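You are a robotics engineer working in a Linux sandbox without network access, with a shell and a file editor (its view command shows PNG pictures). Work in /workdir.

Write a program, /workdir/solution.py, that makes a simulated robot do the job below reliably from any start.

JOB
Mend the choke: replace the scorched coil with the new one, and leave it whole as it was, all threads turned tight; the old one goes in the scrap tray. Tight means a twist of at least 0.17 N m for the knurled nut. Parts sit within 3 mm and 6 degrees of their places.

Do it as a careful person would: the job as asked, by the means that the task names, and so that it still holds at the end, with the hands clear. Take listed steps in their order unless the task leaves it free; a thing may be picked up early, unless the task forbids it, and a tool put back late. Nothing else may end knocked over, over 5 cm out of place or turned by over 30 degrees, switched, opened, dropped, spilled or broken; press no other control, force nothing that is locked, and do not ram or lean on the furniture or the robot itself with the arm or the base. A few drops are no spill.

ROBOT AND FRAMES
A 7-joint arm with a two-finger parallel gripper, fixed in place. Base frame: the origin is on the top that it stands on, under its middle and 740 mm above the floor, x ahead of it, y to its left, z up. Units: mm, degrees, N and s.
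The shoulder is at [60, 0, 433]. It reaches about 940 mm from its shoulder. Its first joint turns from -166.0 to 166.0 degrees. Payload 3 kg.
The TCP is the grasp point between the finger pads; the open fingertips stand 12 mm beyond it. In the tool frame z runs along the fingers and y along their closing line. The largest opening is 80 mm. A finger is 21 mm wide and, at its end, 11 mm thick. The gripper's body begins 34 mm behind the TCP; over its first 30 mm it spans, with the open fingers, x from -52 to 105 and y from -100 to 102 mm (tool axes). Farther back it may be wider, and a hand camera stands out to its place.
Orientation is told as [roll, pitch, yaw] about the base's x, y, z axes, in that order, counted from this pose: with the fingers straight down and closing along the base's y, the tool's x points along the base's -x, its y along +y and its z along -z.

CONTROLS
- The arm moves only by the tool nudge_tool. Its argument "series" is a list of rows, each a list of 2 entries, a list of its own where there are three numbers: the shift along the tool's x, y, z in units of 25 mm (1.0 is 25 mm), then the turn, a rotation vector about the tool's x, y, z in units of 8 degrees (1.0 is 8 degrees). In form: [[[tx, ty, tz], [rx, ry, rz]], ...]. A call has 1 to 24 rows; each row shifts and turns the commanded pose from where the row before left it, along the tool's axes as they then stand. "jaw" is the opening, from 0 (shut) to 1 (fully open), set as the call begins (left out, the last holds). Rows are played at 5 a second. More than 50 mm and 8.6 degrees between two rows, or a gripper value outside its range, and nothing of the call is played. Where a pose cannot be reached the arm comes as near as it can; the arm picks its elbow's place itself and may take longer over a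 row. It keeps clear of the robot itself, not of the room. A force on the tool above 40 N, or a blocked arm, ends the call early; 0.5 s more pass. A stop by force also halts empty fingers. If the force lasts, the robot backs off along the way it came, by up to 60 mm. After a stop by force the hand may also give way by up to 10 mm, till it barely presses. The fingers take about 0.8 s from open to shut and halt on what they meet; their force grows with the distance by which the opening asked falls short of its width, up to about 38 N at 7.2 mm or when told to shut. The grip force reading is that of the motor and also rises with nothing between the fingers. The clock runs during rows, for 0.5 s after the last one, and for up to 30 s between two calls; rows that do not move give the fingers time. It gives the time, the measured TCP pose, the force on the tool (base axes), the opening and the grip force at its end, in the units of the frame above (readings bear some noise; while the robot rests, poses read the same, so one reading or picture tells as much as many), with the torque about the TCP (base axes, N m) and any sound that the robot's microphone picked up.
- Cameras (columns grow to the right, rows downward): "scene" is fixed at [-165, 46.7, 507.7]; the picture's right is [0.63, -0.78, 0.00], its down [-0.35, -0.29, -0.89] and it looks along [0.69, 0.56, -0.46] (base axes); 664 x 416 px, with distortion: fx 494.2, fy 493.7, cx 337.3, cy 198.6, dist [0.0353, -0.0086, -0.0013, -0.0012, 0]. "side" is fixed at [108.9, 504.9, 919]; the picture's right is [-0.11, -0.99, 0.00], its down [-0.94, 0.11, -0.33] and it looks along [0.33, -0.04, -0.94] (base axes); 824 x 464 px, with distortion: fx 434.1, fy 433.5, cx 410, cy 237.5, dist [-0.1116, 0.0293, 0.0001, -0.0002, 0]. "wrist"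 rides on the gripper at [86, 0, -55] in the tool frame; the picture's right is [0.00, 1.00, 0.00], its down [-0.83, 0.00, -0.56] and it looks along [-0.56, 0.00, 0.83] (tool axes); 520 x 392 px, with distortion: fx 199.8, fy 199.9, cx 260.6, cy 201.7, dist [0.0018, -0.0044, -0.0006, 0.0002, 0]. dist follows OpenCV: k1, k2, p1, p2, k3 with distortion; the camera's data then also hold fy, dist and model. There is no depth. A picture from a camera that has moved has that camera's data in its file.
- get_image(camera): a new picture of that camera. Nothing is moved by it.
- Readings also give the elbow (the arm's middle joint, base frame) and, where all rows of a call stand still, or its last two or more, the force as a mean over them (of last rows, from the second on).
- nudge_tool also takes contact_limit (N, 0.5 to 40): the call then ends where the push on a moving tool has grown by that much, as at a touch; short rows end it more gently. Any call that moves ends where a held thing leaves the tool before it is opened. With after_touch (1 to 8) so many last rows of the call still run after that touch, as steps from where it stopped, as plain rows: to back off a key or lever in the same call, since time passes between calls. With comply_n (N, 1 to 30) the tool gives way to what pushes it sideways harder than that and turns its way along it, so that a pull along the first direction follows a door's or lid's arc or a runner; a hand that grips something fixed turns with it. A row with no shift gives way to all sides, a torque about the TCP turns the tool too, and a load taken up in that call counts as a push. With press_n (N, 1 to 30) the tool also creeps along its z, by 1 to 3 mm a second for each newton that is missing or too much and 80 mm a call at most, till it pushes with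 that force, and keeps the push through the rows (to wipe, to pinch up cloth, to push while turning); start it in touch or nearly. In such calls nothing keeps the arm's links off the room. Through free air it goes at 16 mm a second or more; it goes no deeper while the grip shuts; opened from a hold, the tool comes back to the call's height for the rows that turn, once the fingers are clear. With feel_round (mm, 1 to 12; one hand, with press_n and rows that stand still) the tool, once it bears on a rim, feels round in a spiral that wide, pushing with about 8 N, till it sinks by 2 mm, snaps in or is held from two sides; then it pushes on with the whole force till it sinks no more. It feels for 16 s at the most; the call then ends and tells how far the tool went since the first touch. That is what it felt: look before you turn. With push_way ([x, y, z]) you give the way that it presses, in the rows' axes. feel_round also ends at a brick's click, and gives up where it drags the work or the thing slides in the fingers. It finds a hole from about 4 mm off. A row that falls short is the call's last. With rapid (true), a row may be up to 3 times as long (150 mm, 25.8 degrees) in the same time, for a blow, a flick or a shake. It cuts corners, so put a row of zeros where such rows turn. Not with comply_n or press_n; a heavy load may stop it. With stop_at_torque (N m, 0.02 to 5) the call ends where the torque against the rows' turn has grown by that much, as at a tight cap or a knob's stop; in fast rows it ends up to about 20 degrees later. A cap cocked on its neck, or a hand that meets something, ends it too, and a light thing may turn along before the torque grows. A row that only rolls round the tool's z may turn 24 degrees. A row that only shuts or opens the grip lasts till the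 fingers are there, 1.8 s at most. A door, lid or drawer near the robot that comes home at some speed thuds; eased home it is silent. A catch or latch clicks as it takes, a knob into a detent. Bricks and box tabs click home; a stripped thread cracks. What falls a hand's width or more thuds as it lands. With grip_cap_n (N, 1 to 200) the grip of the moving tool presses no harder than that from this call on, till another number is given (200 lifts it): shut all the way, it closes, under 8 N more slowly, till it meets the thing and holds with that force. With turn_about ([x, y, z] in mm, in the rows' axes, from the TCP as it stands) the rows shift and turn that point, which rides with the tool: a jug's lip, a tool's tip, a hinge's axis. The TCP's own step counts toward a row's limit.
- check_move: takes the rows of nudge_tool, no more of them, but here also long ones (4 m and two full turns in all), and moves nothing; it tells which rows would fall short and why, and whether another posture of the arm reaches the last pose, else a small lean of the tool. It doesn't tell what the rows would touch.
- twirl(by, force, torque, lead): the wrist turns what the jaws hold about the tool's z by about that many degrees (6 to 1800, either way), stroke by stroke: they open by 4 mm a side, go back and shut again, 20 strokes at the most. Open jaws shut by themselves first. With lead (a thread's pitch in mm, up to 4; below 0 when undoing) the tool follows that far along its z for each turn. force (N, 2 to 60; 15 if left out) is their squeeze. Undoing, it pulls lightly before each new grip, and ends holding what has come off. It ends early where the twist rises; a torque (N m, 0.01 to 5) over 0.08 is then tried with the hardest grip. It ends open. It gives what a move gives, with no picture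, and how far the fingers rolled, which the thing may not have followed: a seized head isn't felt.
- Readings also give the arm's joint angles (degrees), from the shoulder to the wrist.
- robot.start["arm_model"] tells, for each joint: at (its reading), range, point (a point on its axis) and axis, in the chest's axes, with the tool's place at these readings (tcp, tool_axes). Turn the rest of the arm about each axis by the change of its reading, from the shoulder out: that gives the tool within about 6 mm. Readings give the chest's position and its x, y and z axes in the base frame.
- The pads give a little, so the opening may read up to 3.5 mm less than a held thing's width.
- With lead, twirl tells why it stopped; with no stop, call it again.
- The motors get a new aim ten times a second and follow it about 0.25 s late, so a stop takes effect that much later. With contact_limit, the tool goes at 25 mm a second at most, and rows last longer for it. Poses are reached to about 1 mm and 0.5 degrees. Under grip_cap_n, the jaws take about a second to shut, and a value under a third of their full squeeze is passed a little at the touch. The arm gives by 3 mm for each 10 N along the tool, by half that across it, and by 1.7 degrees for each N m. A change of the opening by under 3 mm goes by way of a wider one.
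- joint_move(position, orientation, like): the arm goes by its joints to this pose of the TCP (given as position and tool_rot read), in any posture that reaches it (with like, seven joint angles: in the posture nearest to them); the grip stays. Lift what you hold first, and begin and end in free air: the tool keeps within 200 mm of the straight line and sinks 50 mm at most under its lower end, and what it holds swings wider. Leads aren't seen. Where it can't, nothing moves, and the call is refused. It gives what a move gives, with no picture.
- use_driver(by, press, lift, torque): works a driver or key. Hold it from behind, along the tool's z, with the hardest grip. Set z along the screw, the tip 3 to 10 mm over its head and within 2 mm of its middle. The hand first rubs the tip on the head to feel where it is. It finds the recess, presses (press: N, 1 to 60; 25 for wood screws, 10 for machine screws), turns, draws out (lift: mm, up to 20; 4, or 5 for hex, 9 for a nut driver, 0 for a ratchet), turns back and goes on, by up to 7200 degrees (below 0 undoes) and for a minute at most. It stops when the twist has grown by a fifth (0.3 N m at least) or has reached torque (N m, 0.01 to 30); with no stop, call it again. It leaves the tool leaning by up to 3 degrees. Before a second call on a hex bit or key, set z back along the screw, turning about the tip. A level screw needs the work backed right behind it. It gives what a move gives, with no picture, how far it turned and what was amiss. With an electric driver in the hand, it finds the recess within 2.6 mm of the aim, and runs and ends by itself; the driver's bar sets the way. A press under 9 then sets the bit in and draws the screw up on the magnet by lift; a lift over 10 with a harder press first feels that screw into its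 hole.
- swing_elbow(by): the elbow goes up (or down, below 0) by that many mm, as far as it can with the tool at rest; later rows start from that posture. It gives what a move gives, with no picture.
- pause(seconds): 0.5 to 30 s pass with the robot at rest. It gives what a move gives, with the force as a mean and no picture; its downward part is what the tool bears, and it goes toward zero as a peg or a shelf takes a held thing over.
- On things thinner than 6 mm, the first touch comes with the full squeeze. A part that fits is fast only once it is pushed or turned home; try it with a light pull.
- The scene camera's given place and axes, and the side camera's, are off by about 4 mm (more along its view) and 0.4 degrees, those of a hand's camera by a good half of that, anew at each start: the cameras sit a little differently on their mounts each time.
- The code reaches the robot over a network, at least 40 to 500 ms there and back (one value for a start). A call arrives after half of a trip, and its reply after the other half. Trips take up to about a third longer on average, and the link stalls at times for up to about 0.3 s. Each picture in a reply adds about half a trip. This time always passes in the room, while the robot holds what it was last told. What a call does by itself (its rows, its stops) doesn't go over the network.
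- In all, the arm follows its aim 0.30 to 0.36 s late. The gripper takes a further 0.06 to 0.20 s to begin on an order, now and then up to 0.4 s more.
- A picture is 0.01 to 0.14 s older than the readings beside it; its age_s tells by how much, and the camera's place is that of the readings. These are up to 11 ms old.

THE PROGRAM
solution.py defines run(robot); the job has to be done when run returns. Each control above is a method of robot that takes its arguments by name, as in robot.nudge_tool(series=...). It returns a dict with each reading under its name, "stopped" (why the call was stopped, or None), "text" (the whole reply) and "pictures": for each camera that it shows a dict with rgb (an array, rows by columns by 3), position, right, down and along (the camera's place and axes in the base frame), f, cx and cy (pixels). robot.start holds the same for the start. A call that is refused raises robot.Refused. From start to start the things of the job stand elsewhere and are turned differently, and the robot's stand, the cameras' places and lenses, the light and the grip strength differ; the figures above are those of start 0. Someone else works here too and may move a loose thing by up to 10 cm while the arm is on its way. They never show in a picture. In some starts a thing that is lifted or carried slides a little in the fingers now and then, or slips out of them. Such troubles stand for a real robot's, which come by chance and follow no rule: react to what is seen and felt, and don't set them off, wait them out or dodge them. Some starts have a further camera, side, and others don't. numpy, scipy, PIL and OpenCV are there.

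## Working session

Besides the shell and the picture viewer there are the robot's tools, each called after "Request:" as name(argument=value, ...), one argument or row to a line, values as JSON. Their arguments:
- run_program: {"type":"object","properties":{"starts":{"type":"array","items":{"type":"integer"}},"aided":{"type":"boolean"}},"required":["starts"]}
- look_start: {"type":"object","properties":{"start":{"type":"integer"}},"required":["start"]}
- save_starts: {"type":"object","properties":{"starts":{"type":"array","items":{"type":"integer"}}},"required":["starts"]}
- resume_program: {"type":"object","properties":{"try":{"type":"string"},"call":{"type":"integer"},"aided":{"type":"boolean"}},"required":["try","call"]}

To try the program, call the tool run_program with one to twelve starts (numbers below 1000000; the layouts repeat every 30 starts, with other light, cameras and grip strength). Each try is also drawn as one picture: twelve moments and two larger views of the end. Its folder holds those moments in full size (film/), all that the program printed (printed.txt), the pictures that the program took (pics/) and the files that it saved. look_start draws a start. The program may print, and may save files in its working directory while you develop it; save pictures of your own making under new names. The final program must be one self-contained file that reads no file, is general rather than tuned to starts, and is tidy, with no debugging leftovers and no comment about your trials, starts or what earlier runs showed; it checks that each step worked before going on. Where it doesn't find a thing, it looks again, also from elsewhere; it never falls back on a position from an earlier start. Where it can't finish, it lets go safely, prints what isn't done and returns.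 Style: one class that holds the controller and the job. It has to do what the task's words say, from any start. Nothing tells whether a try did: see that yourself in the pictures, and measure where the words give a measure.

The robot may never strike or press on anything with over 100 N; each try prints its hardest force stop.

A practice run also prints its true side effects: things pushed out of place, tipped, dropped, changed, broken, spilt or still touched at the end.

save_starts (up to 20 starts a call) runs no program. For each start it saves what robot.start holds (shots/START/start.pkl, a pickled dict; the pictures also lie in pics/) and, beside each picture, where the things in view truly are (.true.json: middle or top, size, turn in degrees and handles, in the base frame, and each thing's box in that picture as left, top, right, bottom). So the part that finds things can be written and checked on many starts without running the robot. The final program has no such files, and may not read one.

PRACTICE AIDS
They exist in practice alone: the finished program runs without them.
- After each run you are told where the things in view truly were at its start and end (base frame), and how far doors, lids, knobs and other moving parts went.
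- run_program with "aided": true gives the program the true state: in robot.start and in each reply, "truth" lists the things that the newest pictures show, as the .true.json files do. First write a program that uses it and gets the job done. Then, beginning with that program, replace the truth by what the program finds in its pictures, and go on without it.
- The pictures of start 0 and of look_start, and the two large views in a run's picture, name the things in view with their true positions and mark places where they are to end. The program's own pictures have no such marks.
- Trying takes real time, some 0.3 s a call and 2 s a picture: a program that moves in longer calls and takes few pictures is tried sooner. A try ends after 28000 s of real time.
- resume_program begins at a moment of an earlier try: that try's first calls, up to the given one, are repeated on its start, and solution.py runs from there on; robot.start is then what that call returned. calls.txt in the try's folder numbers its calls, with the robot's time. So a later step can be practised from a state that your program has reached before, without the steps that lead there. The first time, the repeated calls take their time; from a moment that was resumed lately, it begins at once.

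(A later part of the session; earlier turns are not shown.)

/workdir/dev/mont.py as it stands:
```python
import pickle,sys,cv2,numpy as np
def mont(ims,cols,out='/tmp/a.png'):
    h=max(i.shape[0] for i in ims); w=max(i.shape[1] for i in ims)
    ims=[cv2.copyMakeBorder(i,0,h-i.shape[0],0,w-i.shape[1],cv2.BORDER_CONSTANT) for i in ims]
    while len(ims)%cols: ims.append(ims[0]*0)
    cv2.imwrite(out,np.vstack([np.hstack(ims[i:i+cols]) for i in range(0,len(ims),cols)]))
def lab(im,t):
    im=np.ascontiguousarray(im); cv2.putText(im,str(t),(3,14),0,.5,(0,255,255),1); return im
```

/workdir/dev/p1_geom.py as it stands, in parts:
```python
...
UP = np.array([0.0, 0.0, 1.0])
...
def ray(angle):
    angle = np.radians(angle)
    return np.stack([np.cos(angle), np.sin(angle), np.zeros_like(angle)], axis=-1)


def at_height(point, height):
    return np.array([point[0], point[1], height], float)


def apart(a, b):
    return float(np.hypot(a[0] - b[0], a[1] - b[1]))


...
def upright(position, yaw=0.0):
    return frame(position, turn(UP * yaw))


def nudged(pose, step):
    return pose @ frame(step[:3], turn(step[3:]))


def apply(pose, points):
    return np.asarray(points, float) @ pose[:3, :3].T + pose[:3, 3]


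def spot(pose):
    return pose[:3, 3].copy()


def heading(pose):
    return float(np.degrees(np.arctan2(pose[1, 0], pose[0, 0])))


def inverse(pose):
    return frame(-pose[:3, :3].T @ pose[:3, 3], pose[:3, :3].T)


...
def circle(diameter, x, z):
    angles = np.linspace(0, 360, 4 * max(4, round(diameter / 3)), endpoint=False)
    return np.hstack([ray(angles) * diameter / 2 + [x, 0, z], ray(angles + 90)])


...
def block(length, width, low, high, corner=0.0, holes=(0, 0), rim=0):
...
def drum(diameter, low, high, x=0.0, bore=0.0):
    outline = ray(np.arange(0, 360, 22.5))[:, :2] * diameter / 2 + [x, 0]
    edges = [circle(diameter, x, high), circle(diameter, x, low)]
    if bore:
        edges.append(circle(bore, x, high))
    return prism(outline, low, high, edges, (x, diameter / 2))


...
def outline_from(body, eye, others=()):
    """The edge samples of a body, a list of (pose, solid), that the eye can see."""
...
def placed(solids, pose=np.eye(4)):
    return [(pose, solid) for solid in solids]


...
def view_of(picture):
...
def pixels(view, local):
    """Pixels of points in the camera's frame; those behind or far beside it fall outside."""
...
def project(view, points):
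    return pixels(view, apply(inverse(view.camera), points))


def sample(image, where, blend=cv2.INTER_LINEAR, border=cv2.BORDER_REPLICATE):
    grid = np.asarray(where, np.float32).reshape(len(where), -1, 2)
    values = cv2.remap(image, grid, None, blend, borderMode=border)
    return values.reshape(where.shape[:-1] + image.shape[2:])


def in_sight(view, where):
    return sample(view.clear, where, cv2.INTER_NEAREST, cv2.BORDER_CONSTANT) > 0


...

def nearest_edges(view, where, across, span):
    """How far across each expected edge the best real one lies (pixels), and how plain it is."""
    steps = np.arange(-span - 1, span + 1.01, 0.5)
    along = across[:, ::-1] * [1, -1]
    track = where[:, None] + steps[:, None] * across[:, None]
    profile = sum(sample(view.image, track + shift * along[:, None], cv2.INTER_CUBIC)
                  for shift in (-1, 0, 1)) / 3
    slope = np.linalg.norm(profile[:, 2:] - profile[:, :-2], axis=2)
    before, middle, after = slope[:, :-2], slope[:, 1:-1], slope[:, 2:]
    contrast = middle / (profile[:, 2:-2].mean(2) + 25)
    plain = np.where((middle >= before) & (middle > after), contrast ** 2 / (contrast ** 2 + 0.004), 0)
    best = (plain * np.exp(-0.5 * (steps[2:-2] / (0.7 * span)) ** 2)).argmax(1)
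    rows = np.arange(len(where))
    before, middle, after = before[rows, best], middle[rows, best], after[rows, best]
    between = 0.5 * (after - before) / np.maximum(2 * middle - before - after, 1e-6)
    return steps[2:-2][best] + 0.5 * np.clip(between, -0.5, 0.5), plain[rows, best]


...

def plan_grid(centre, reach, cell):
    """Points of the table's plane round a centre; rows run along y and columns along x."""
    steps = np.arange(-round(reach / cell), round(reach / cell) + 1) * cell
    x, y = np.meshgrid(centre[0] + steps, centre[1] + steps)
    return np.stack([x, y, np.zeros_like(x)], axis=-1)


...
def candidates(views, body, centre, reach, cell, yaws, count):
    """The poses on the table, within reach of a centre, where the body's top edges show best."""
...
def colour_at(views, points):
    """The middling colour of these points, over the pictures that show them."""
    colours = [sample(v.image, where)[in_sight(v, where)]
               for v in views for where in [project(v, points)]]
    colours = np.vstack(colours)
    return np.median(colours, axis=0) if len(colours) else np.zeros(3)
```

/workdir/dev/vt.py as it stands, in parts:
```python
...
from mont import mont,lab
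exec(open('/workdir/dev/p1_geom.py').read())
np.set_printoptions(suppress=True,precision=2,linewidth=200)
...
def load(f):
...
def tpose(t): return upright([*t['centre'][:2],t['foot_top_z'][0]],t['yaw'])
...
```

View /tmp/a.png

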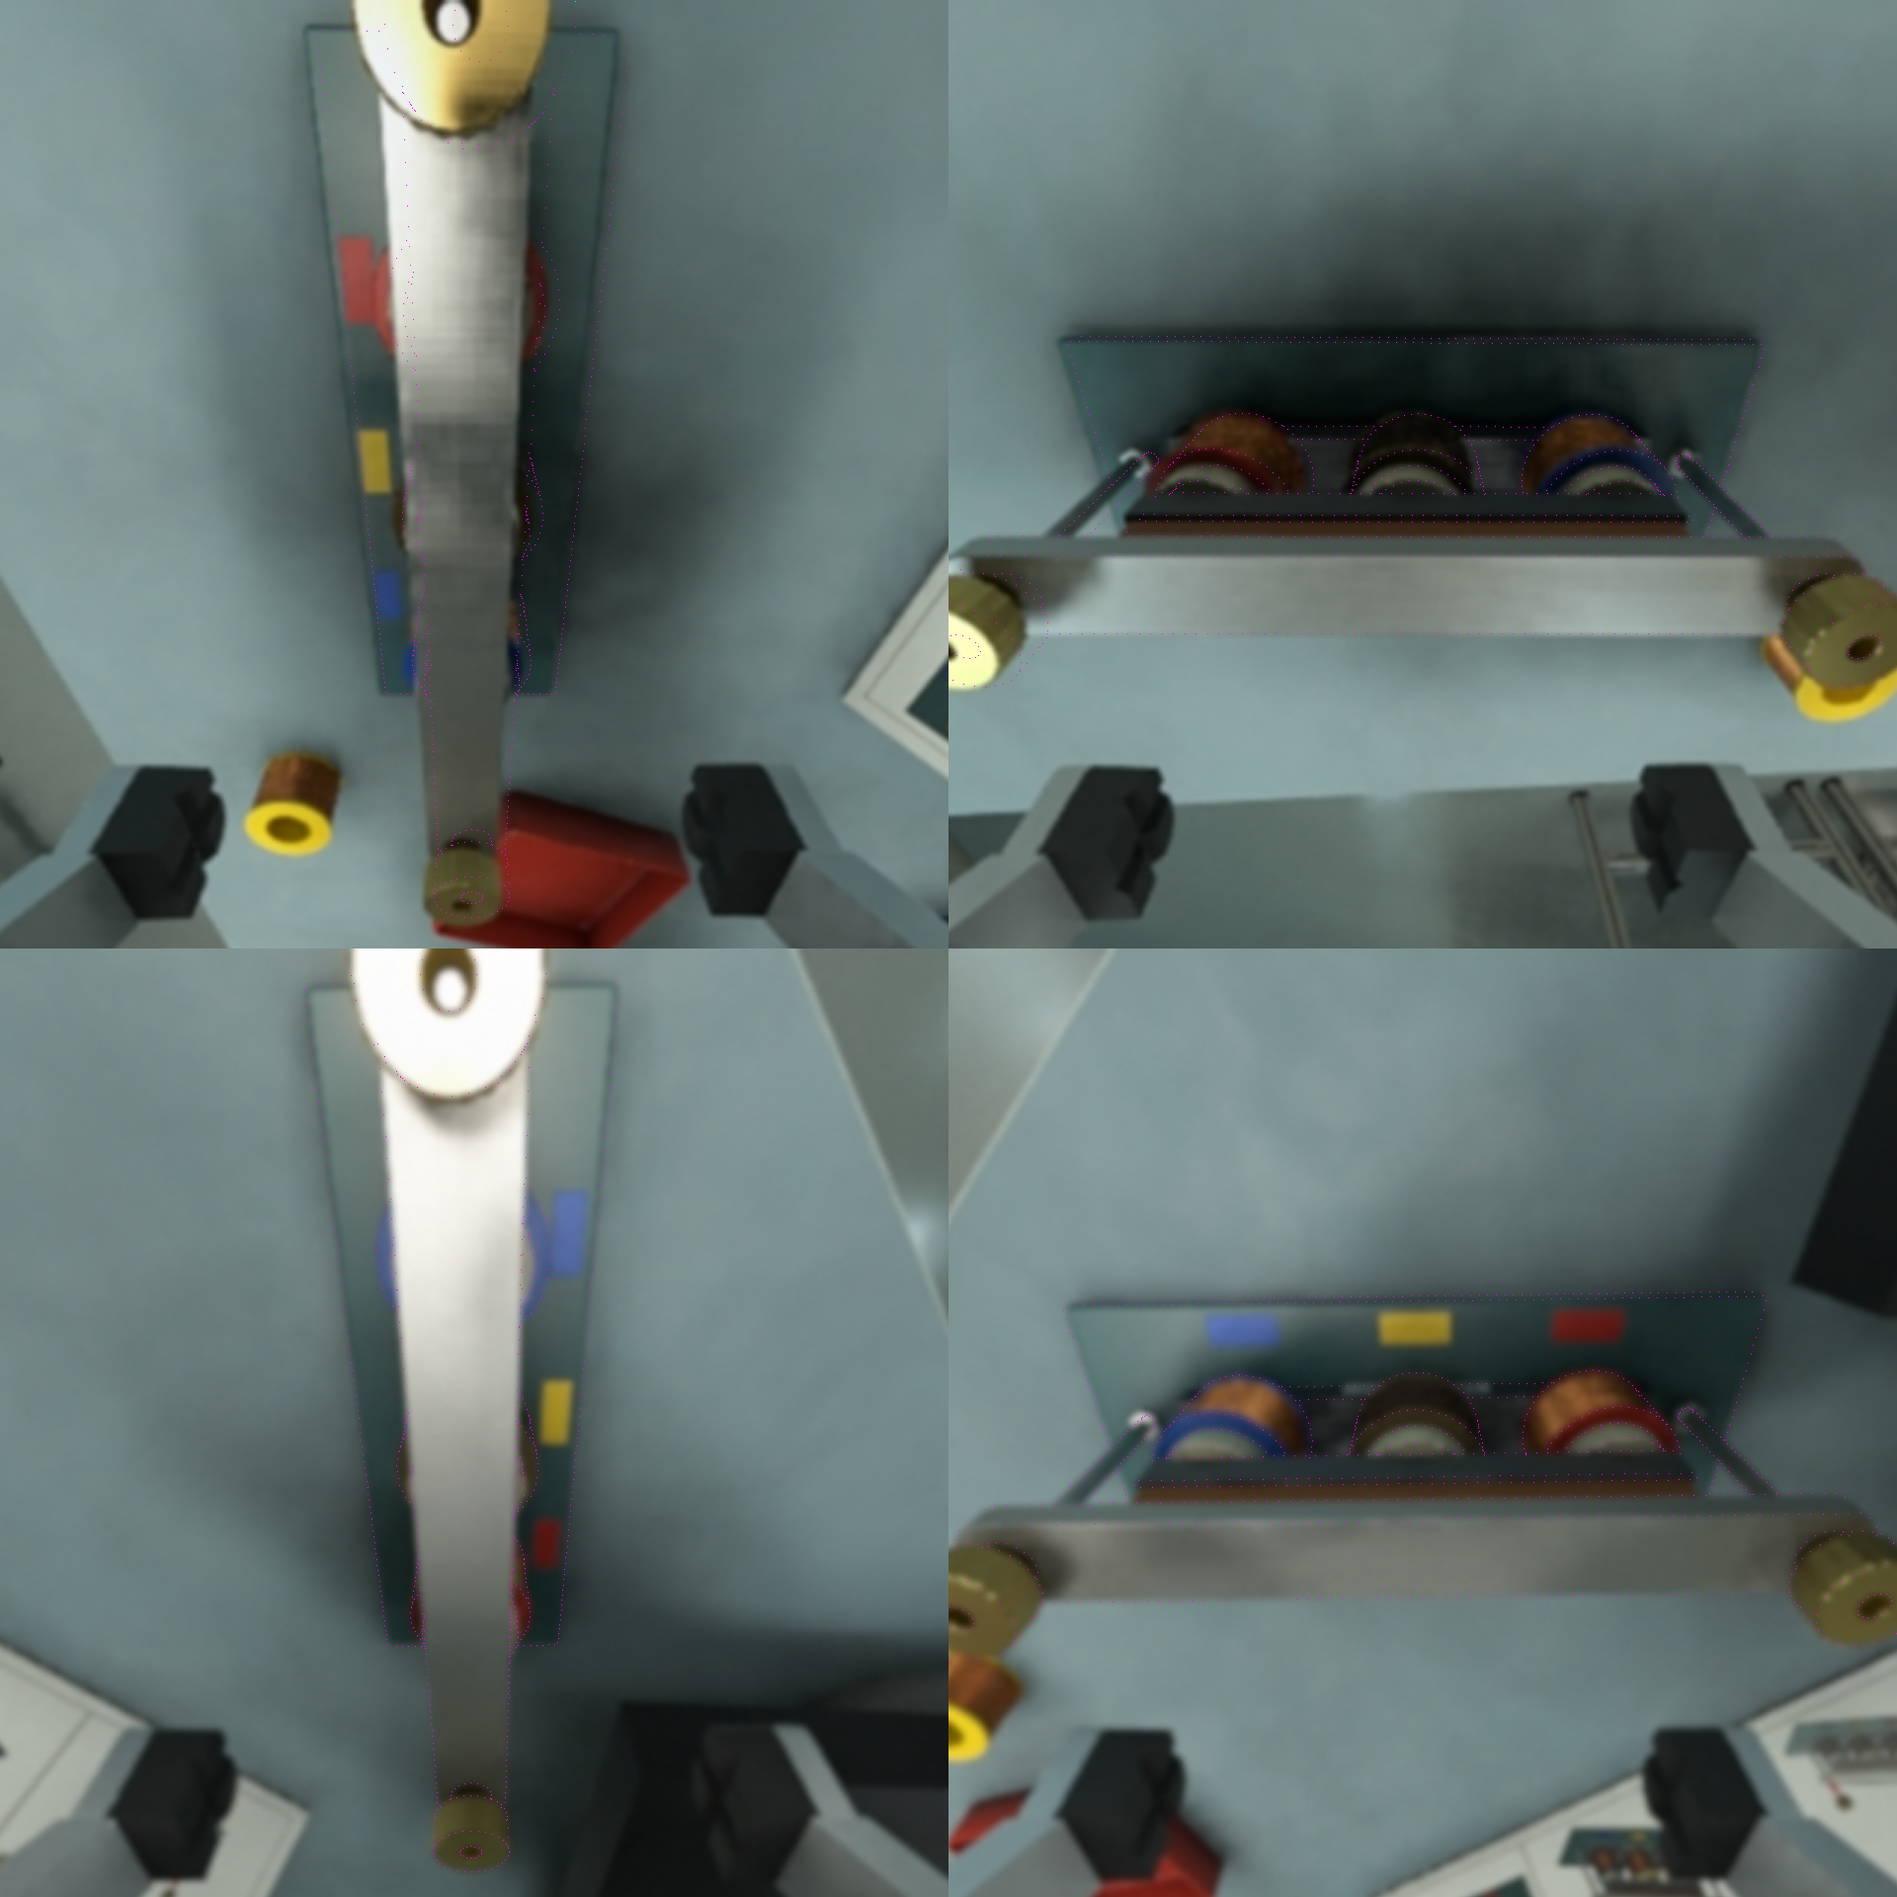

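```bash
cd /workdir; python3 - <<'E'
s=open('dev/p1_geom.py').read()
a=s.index('def nearest_edges'); b=s.index('def plan_grid')
s=s[:a]+'''def edges_across(view, where, across, span):
    """The four plainest edges within span pixels across each expected one: how far off they
    lie, and how plain they are from 0 to 1."""
    steps = np.arange(-span - 1, span + 1.01, 0.5)
    along = across[:, ::-1] * [1, -1]
    track = where[:, None] + steps[:, None] * across[:, None]
    profile = sum(sample(view.image, track + shift * along[:, None], cv2.INTER_CUBIC)
                  for shift in (-1, 0, 1)) / 3
    slope = np.linalg.norm(profile[:, 2:] - profile[:, :-2], axis=2)
    before, middle, after = slope[:, :-2], slope[:, 1:-1], slope[:, 2:]
    contrast = (middle / (profile[:, 2:-2].mean(2) + 25)) ** 2
    plain = np.where((middle >= before) & (middle > after), contrast / (contrast + 0.004), 0)
    between = 0.5 * (after - before) / np.maximum(2 * middle - before - after, 1e-6)
    offset = steps[2:-2] + 0.5 * np.clip(between, -0.5, 0.5)
    best = np.argsort(-plain, axis=1)[:, :4]
    return np.take_along_axis(offset, best, 1), np.take_along_axis(plain, best, 1)


def edge_terms(view, camera, body, pose, others, span):
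    """For each edge sample in sight: four offsets, their plainness, and how a step of the body
    (six numbers) or of the camera (six more) would move the sample across its edge."""
    local = inverse(camera) @ pose
    samples = outline_from(body, spot(inverse(local)), [(inverse(pose) @ p, s) for p, s in others])
    points, seen = samples[:, :3], apply(local, samples[:, :3])
    where = pixels(view, seen)
    along = pixels(view, apply(local, points + 0.1 * samples[:, 3:])) - where
    length = np.linalg.norm(along, axis=1)
    keep = (length > 1e-3) & in_sight(view, where)
    if not keep.any():
        return np.zeros((0, 20))
    points, seen, where = points[keep], seen[keep], where[keep]
    across = along[keep, ::-1] * [1, -1] / length[keep, None]
    pull = np.stack([((pixels(view, seen + 0.01 * axis) - where) * across).sum(1) / 0.01
                     for axis in np.eye(3)], axis=1)
    own = pull @ local[:3, :3]
    return np.hstack([*edges_across(view, where, across, span), own,
                      np.radians(np.cross(points, own)), -pull, -np.radians(np.cross(seen, pull))])


def fit(views, body, pose, slack, others=(), mount_slack=(0,) * 6, spans=(8, 4, 2.5)):
    """Lay a body's edges on those in the pictures.  slack says how far each of the six parts of
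    its pose may give, mount_slack the same for the camera's seat.  The score is the share of
    the edges in sight that were found where they belong."""
    scale = np.array([*slack, *mount_slack], float)
    total = np.zeros(12)
    for span in spans:
        terms = np.vstack([edge_terms(view, nudged(view.camera, total[6:]), body,
                                      nudged(pose, total[:6]), others, span) for view in views])
        if len(terms) < 12:
            return Record(pose=pose, mount=np.zeros(6), score=0.0, count=0)
        offset, plain, effect = terms[:, :4], terms[:, 4:8], terms[:, 8:] * scale
        step = np.zeros(12)
        for blur in np.geomspace(span / 2, max(span / 6, 0.6), 12):
            match = plain * np.exp(-0.5 * ((offset - (effect @ step)[:, None]) / blur) ** 2)
            share = match / (match.sum(1, keepdims=True) + 0.3)
            normal = effect.T @ (effect * share.sum(1, keepdims=True)) + np.eye(12)
            step = np.linalg.solve(normal, effect.T @ (share * offset).sum(1) - total / (scale + 1e-9))
        total += step * scale
    return Record(pose=nudged(pose, total[:6]), mount=total[6:],
                  score=float(match.max(1).mean()), count=len(terms))


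'''+s[b:]
s=s.replace('''    grid = np.asarray(where, np.float32).reshape(len(where), -1, 2)
''','''    if not where.size:
        return np.zeros(where.shape[:-1] + image.shape[2:], image.dtype)
    grid = np.asarray(where, np.float32).reshape(len(where), -1, 2)
''')
open('dev/p1_geom.py','w').write(s)
E
cat > dev/p2_parts.py <<'E'


# --------------------------------------------------------------------------------------- parts

LEGS = (-60.0, 0.0, 60.0)
STUDS = (-102.0, 102.0)
CORE = [block(240, 84, 0, 8), block(150, 26, 8, 22),
        *(drum(5.5, 8, 113, x) for x in STUDS), *(drum(20, 22, 67, x) for x in LEGS),
        *(drum(4.8, 67, 88, x) for x in (LEGS[0], LEGS[2]))]
TRAY = [block(120, 120, 0, 30, corner=4, rim=5)]
NUT = [drum(24.2, 8, 20, bore=7), drum(14, 0, 8)]
CLAMP = [block(226, 23.8, 0, 10, corner=5, holes=(102, 8))]
INSULATOR = [block(150, 22, 0, 10, corner=1.5, holes=(60, 7))]
YOKE = [block(150, 26, 0, 14, holes=(60, 7))]
RING = [drum(34, 0, 11, bore=24)]
COIL = [drum(44, 0, 34, bore=23.4)]
E
cat >> dev/vt.py <<'E'
exec(open('/workdir/dev/p2_parts.py').read())
def choke(stage=6):
    P=lambda S,x,z:placed(S,upright((x,0,z)))
    B=placed(CORE)
    for x in LEGS:
        if x or stage>0: B+=P(COIL,x,22)
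        if x or stage>1: B+=P(RING,x,56)
    for st,S,z in ((2,YOKE,67),(3,INSULATOR,81),(4,CLAMP,91)):
        if stage>st: B+=P(S,0,z)
    if stage>5: B+=P(NUT,-102,101)+P(NUT,102,101)
    return B
SS=(4,5,6,7,8,9,14,16,19,23,27)
E
cat > /tmp/t7.py <<'E'
exec(open('/workdir/dev/vt.py').read())
rng=np.random.default_rng(0); B=choke()
for s in SS:
    L,V=load(f'011_start{s}'); W=[v for v in V if v.tag[0]=='L']; T=tpose(V[0].T['choke core']); out=[]
    for k in range(3):
        t=time.time()
        F=fit(W,B,nudged(T,rng.normal(size=6)*[2,2,0,0,0,1]),(5,5,0,0,0,3),mount_slack=(2,2,3,.2,.2,.2),spans=(14,8,4,2.5)); out.append([*F.mount,F.score,*(spot(F.pose)-spot(T))[:2]])
    print(s,np.mean(out,0),np.ptp(out,axis=0).max().round(2),round(time.time()-t,2))
    for v in V: v.camera=nudged(v.camera,F.mount)
    E=[]
    for v in W:
        for k in range(3):
            G=fit([v],B,nudged(F.pose,rng.normal(size=6)*[1.5,1.5,0,0,0,.7]),(5,5,0,0,0,3)); d=inverse(F.pose)@G.pose; E.append([*spot(d)[:2],heading(d)])
    print('   single view err max',np.abs(E).max(0),'rms',np.sqrt(np.mean(np.square(E),0)))
    v=[v for v in V if v.tag=='S0']; b=np.degrees(np.arctan2(spot(v[0].tool)[1],spot(v[0].tool)[0]-60)); c=ray(b)*560+[60,0,0]
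    for name,body,yaws,cell,tn in (('choke',B,range(0,180,3),3,'choke core'),('coil',placed(COIL),[0],2,'new coil'),('tray',placed(TRAY),range(0,90,5),3,'scrap tray')):
        t=time.time(); C=candidates(v,body,c,420,cell,yaws,4); t1=time.time()-t
        Fs=[fit(v,body,p,(8,8,0,0,0,4*(len(yaws)>1)),spans=(5,2.5)) for p in C]
        tt=[x for u in V for n,x in u.T.items() if n==tn][0]['centre']
        print('  ',name,round(t1,1),round(time.time()-t,1),[(round(apart(spot(f.pose),tt)),round(f.score,2),f.count) for f in Fs])
E
python3 /tmp/t7.py
```

```text
4 [ 2.18  1.77  1.46  0.06 -0.01  0.2   0.71  0.29 -0.09] 0.01 0.82
   single view err max [0.49 0.04 0.03] rms [0.29 0.04 0.02]
   choke 0.9 1.5 [(365, 0.32, 1272), (373, 0.3, 1255), (377, 0.3, 1246), (381, 0.27, 1272)]
   coil 0.4 0.4 [(1, 0.84, 146), (1, 0.84, 146), (13, 0.35, 146), (436, 0.44, 148)]
   tray 0.3 0.4 [(2, 0.58, 378), (22, 0.48, 348), (3, 0.59, 378), (2, 0.59, 378)]
5 [3.9  1.92 3.38 0.17 0.4  0.21 0.67 0.21 0.23] 0.05 1.09
   single view err max [0.23 0.06 0.04] rms [0.14 0.05 0.02]
   choke 0.7 1.2 [(1, 0.66, 1205), (1, 0.66, 1209), (2, 0.63, 1205), (23, 0.5, 1214)]
   coil 0.3 0.4 [(1, 0.76, 147), (1, 0.77, 147), (1, 0.77, 147), (175, 0.5, 147)]
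   tray 0.4 0.4 [(2, 0.45, 340), (10, 0.41, 340), (1, 0.44, 340), (5, 0.39, 340)]
6 [ 0.44  0.32 -1.59 -0.19  0.25  0.17  0.67 -0.24  0.1 ] 0.02 1.35
   single view err max [0.76 0.1  0.19] rms [0.48 0.07 0.13]
   choke 0.7 1.2 [(2, 0.73, 1165), (2, 0.72, 1163), (2, 0.72, 1165), (24, 0.56, 1165)]
   coil 0.4 0.4 [(1, 0.8, 146), (1, 0.8, 146), (12, 0.28, 145), (473, 0.38, 147)]
   tray 0.4 0.4 [(6, 0.49, 378), (14, 0.49, 377), (7, 0.54, 377), (2, 0.52, 378)]
7 [ 0.07 -1.23 -1.83  0.12 -0.    0.01  0.66 -0.54 -0.05] 0.0 0.82
   single view err max [0.12 0.1  0.06] rms [0.08 0.06 0.04]
   choke 0.7 1.2 [(1, 0.61, 1140), (272, 0.43, 1168), (534, 0.13, 1283), (528, 0.13, 1288)]
   coil 0.3 0.3 [(322, 0.44, 147), (288, 0.46, 147), (310, 0.33, 147), (263, 0.46, 147)]
   tray 0.3 0.4 [(319, 0.31, 355), (328, 0.3, 372), (6, 0.61, 170), (303, 0.29, 377)]
8 [-0.82 -1.65 -1.05  0.28 -0.09 -0.04  0.69  0.16  0.08] 0.01 0.77
   single view err max [0.54 0.05 0.06] rms [0.33 0.03 0.04]
   choke 0.7 1.2 [(6, 0.63, 1361), (29, 0.3, 1407), (44, 0.32, 1338), (565, 0.2, 1084)]
   coil 0.3 0.3 [(4, 0.78, 146), (258, 0.6, 148), (17, 0.31, 146), (4, 0.78, 146)]
   tray 0.3 0.4 [(7, 0.45, 376), (13, 0.36, 376), (2, 0.5, 376), (8, 0.37, 376)]
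9 [0.81 1.95 0.81 0.16 0.19 0.12 0.63 0.4  0.33] 0.03 0.84
   single view err max [0.39 0.03 0.11] rms [0.24 0.02 0.08]
   choke 0.8 1.3 [(3, 0.48, 1279), (264, 0.37, 1070), (3, 0.48, 1280), (263, 0.33, 1033)]
   coil 0.3 0.4 [(2, 0.72, 147), (258, 0.55, 147), (2, 0.72, 147), (290, 0.46, 147)]
   tray 0.3 0.4 [(2, 0.39, 378), (17, 0.35, 378), (2, 0.41, 378), (2, 0.4, 378)]
14 [-0.61 -1.37 -4.24  0.03  0.17  0.12  0.53  0.31 -0.07] 0.02 1.1
   single view err max [0.55 0.09 0.07] rms [0.28 0.06 0.04]
   choke 0.7 1.1 [(1, 0.6, 1204), (1, 0.6, 1206), (2, 0.58, 1207), (18, 0.47, 1218)]
   coil 0.3 0.3 [(1, 0.66, 146), (1, 0.65, 146), (88, 0.27, 146), (14, 0.36, 146)]
   tray 0.3 0.3 [(4, 0.42, 340), (8, 0.41, 340), (6, 0.29, 340), (4, 0.42, 340)]
16 [-0.59  0.07 -4.24  0.14  0.02  0.03  0.66  0.24  0.09] 0.01 0.86
   single view err max [0.19 0.06 0.04] rms [0.11 0.04 0.03]
   choke 0.7 1.2 [(286, 0.29, 1377), (263, 0.3, 1383), (255, 0.3, 1371), (277, 0.29, 1387)]
   coil 0.3 0.3 [(1, 0.71, 147), (15, 0.28, 146), (1, 0.72, 147), (352, 0.32, 148)]
   tray 0.3 0.4 [(2, 0.45, 339), (1, 0.43, 339), (5, 0.4, 338), (14, 0.36, 337)]
19 [ 0.8   1.57 -2.45  0.12  0.16  0.1   0.66  0.14 -0.11] 0.01 1.23
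   single view err max [0.15 0.07 0.05] rms [0.12 0.05 0.03]
   choke 0.8 1.4 [(1, 0.62, 1132), (15, 0.45, 1145), (25, 0.42, 1161), (46, 0.4, 1179)]
   coil 0.3 0.4 [(2, 0.76, 148), (413, 0.36, 142), (398, 0.32, 143), (2, 0.76, 148)]
   tray 0.3 0.4 [(2, 0.42, 378), (23, 0.33, 378), (2, 0.42, 378), (11, 0.27, 377)]
23 [-0.82 -0.54  4.1  -0.   -0.03 -0.01  0.72 -0.07  0.3 ] 0.02 0.69
   single view err max [0.35 0.05 0.06] rms [0.28 0.05 0.05]
   choke 0.7 1.2 [(2, 0.72, 1365), (41, 0.32, 1285), (53, 0.35, 1270), (21, 0.3, 1339)]
   coil 0.3 0.3 [(2, 0.84, 147), (214, 0.66, 148), (230, 0.47, 148), (283, 0.47, 132)]
   tray 0.3 0.3 [(2, 0.48, 337), (4, 0.49, 337), (4, 0.44, 337), (2, 0.48, 337)]
27 [ 1.06 -1.73  2.85  0.07  0.24  0.16  0.54 -0.47  0.07] 0.01 0.66
   single view err max [0.27 0.05 0.08] rms [0.16 0.04 0.06]
   choke 0.6 1.1 [(349, 0.23, 1263), (357, 0.23, 1246), (360, 0.24, 1237), (340, 0.23, 1302)]
   coil 0.3 0.3 [(1, 0.7, 147), (172, 0.29, 146), (329, 0.29, 147), (339, 0.29, 147)]
   tray 0.3 0.3 [(1, 0.4, 378), (1, 0.39, 378), (20, 0.35, 378), (1, 0.41, 378)]
```

```bash
cd /workdir; cat > /tmp/t8.py <<'E'
exec(open('/workdir/dev/vt.py').read())
ims=[]
for s in (5,9,14,6,8,27):
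    L,V=load(f'011_start{s}')
    for v in [v for v in V if v.tag in('S0','H180')]:
        im=cv2.GaussianBlur(v.image,(0,0),1.5); l=np.log(im+6)
        c=V[0].T['choke core']['centre']; g=plan_grid(c,170,10).reshape(-1,3); ref=np.log(colour_at([v],g)+6)
        d=l-ref; ch=np.stack([d[...,2]-d[...,1],d.mean(2)/6,d[...,0]-d[...,1]],-1)
        a=(128+ch*800).clip(0,255).astype(np.uint8)
        l=np.log(cv2.GaussianBlur(v.image,(0,0),.8)+20)
        gr=np.sqrt((cv2.Sobel(l,5,1,0,scale=1/8)**2+cv2.Sobel(l,5,0,1,scale=1/8)**2).mean(2))
        b=cv2.applyColorMap((gr/.04*255).clip(0,255).astype(np.uint8),cv2.COLORMAP_JET)
        ims+=[lab(cv2.resize(a,None,fx=.66,fy=.66),s),cv2.resize(b,None,fx=.66,fy=.66)]
mont(ims,6)
E
python3 /tmp/t8.py
```

```text
(no output)
```

View /tmp/a.png

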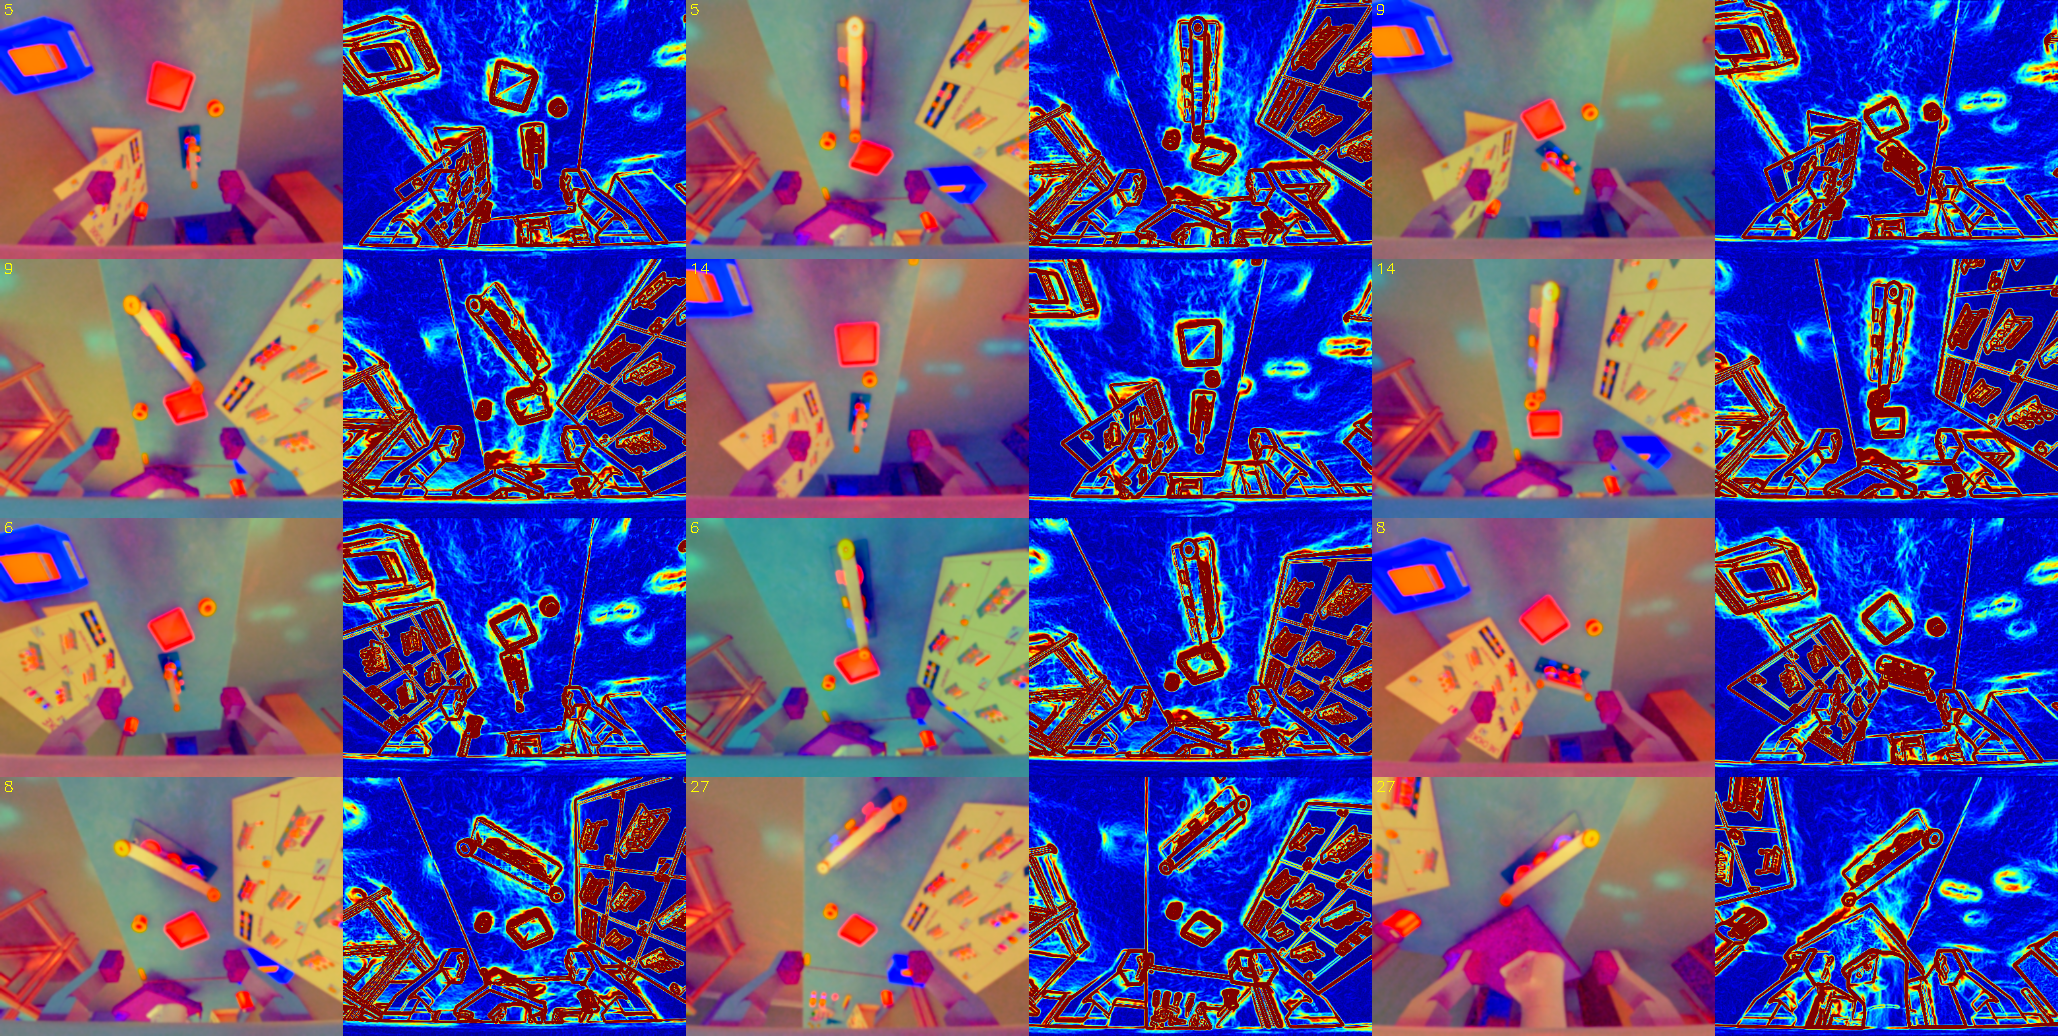

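```bash
cd /workdir; cat > dev/p3_map.py <<'E'


# ----------------------------------------------------------------------------------- bench map

CELL = 5.0
GRID = plan_grid((0, 0), 1000, CELL)


def cells(points):
    """Column and row in GRID of each point."""
    index = ((np.asarray(points)[..., :2] - GRID[0, 0, :2]) / CELL).round().astype(np.int32)
    return index.clip(0, len(GRID) - 1)


def look_up(plan, points):
    index = cells(points)
    return plan[index[..., 1], index[..., 0]]


def patch(pose, length, width, ahead=0.0):
    """Points that fill a rectangle in a pose's frame, its middle that far along x."""
    x, y = np.meshgrid(np.linspace(-length / 2, length / 2, int(length / 3) + 2) + ahead,
                       np.linspace(-width / 2, width / 2, int(width / 3) + 2))
    return apply(pose, np.c_[x.ravel(), y.ravel(), np.zeros(x.size)])


def stamp(points):
    plan = np.zeros(GRID.shape[:2], bool)
    index = cells(points)
    plan[index[:, 1], index[:, 0]] = True
    return plan


def room(blocked):
    """How far each cell is from the nearest blocked one."""
    return cv2.distanceTransform((~blocked).astype(np.uint8), cv2.DIST_L2, 5) * CELL


def bare_bench(view, seeds, body):
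    """The pixels that show bare bench, grown from seed points up to the nearest sharp edges,
    and the pixels that the known body covers."""
    covered = np.zeros_like(view.clear)
    for pose, solid in body:
        where = project(view, apply(pose, solid.edges[:, :3]))
        where = where[(where != -99).all(1)]
        if len(where):
            cv2.fillConvexPoly(covered, cv2.convexHull(where.round().astype(np.int32)), 1)
    covered = cv2.dilate(covered, np.ones((9, 9), np.uint8))
    tone = np.log(view.image + 20)
    fine = cv2.GaussianBlur(tone, (0, 0), 0.7) - cv2.GaussianBlur(tone, (0, 0), 4)
    slope = sum(cv2.Sobel(fine, cv2.CV_32F, *order, scale=1 / 8) ** 2 for order in ((1, 0), (0, 1)))
    smooth = ((slope.mean(2) < 0.016 ** 2) & (view.clear > covered)).astype(np.uint8)
    _, labels = cv2.connectedComponents(cv2.erode(smooth, np.ones((3, 3), np.uint8)), connectivity=4)
    where = project(view, seeds)
    found = sample(labels.astype(np.float32), where, cv2.INTER_NEAREST, cv2.BORDER_CONSTANT)
    tones, found = sample(tone, where)[found > 0], found[found > 0]
    bare = np.zeros_like(covered)
    for label in np.unique(found):
        off = np.median(tones[found == label], axis=0) - np.median(tones, axis=0)
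        if np.mean(found == label) > 0.06 and np.ptp(off) < 0.07 and abs(off.mean()) < 0.4:
            bare[labels == label] = 1
    return cv2.dilate(bare, np.ones((5, 5), np.uint8)), covered


def map_bench(views, body, footprint):
    """Where the bench can take a part, and where nothing but the known body stands up from it.
    A place in the air is free if a picture shows bench, or that body, behind it."""
    distance = room(footprint)
    seeds = GRID[(distance > 10) & (distance < 30)]
    votes, looks = np.zeros((2,) + GRID.shape[:2])
    through = {40: np.zeros_like(votes), 85: np.zeros_like(votes)}
    for view in views:
        bare, covered = bare_bench(view, seeds, body)
        shown = np.dstack([bare, (view.clear > covered).astype(np.uint8), bare | covered])
        flat = sample(shown, project(view, GRID), cv2.INTER_NEAREST, cv2.BORDER_CONSTANT)
        near = np.linalg.norm(GRID - at_height(spot(view.camera), 0), axis=2) < 1.5 * view.camera[2, 3]
        votes += flat[..., 0] * near
        looks += flat[..., 1] * near
        for height, count in through.items():
            where = project(view, GRID + UP * height)
            count += sample(shown, where, cv2.INTER_NEAREST, cv2.BORDER_CONSTANT)[..., 2]
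    bench = (votes > 0.45 * looks) | (distance < 18)
    bench = room(room(bench) > 10) > 10
    free = (through[40] > 0) & (through[85] > 0)
    return bench, room(room(free) > 10) > 10
E
cat >> dev/vt.py <<'E'
exec(open('/workdir/dev/p3_map.py').read())
E
cat > /tmp/t9.py <<'E'
exec(open('/workdir/dev/vt.py').read())
B=choke(); ims=[]
for s in SS:
    L,V=load(f'011_start{s}'); T={n:t for v in V for n,t in v.T.items()}
    K,C,Y=[tpose(T[n]) for n in ('choke core','new coil','scrap tray')]
    body=[(K@p,x) for p,x in B]+placed(COIL,C)+placed(TRAY,Y)
    fp=stamp(np.vstack([patch(K,240,84),patch(C,36,36),patch(Y,120,120)]))
    W=[v for v in V if v.tag in('S-35','S0','S35','H0','H180','H90')]
    t=time.time(); bench,free=map_bench(W,body,fp); print(s,time.time()-t)
    sv=view_of(L[0]['pictures']['side']); im=sample(sv.image,project(sv,GRID),border=cv2.BORDER_CONSTANT)[...,::-1].astype(np.uint8)
    im=cv2.resize(im,None,fx=2,fy=2)
    for m,c in ((bench,(0,255,0)),(free,(255,0,255))):
        cs,_=cv2.findContours(cv2.resize(m.astype(np.uint8),None,fx=2,fy=2),1,1); cv2.drawContours(im,cs,-1,c,1)
    for r in (340,760): cv2.circle(im,(424,400),int(r/2.5),(0,255,255),1)
    ims.append(lab(im[::-1][20:540,300:800],s))
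mont(ims,4)
E
python3 /tmp/t9.py
```

```text
4 0.5398874282836914
5 0.5072636604309082
6 0.5079176425933838
7 0.5095829963684082
8 0.6195335388183594
9 0.5172584056854248
14 0.5136542320251465
16 0.6187834739685059
19 0.5397729873657227
23 0.530684232711792
27 0.7212057113647461
```

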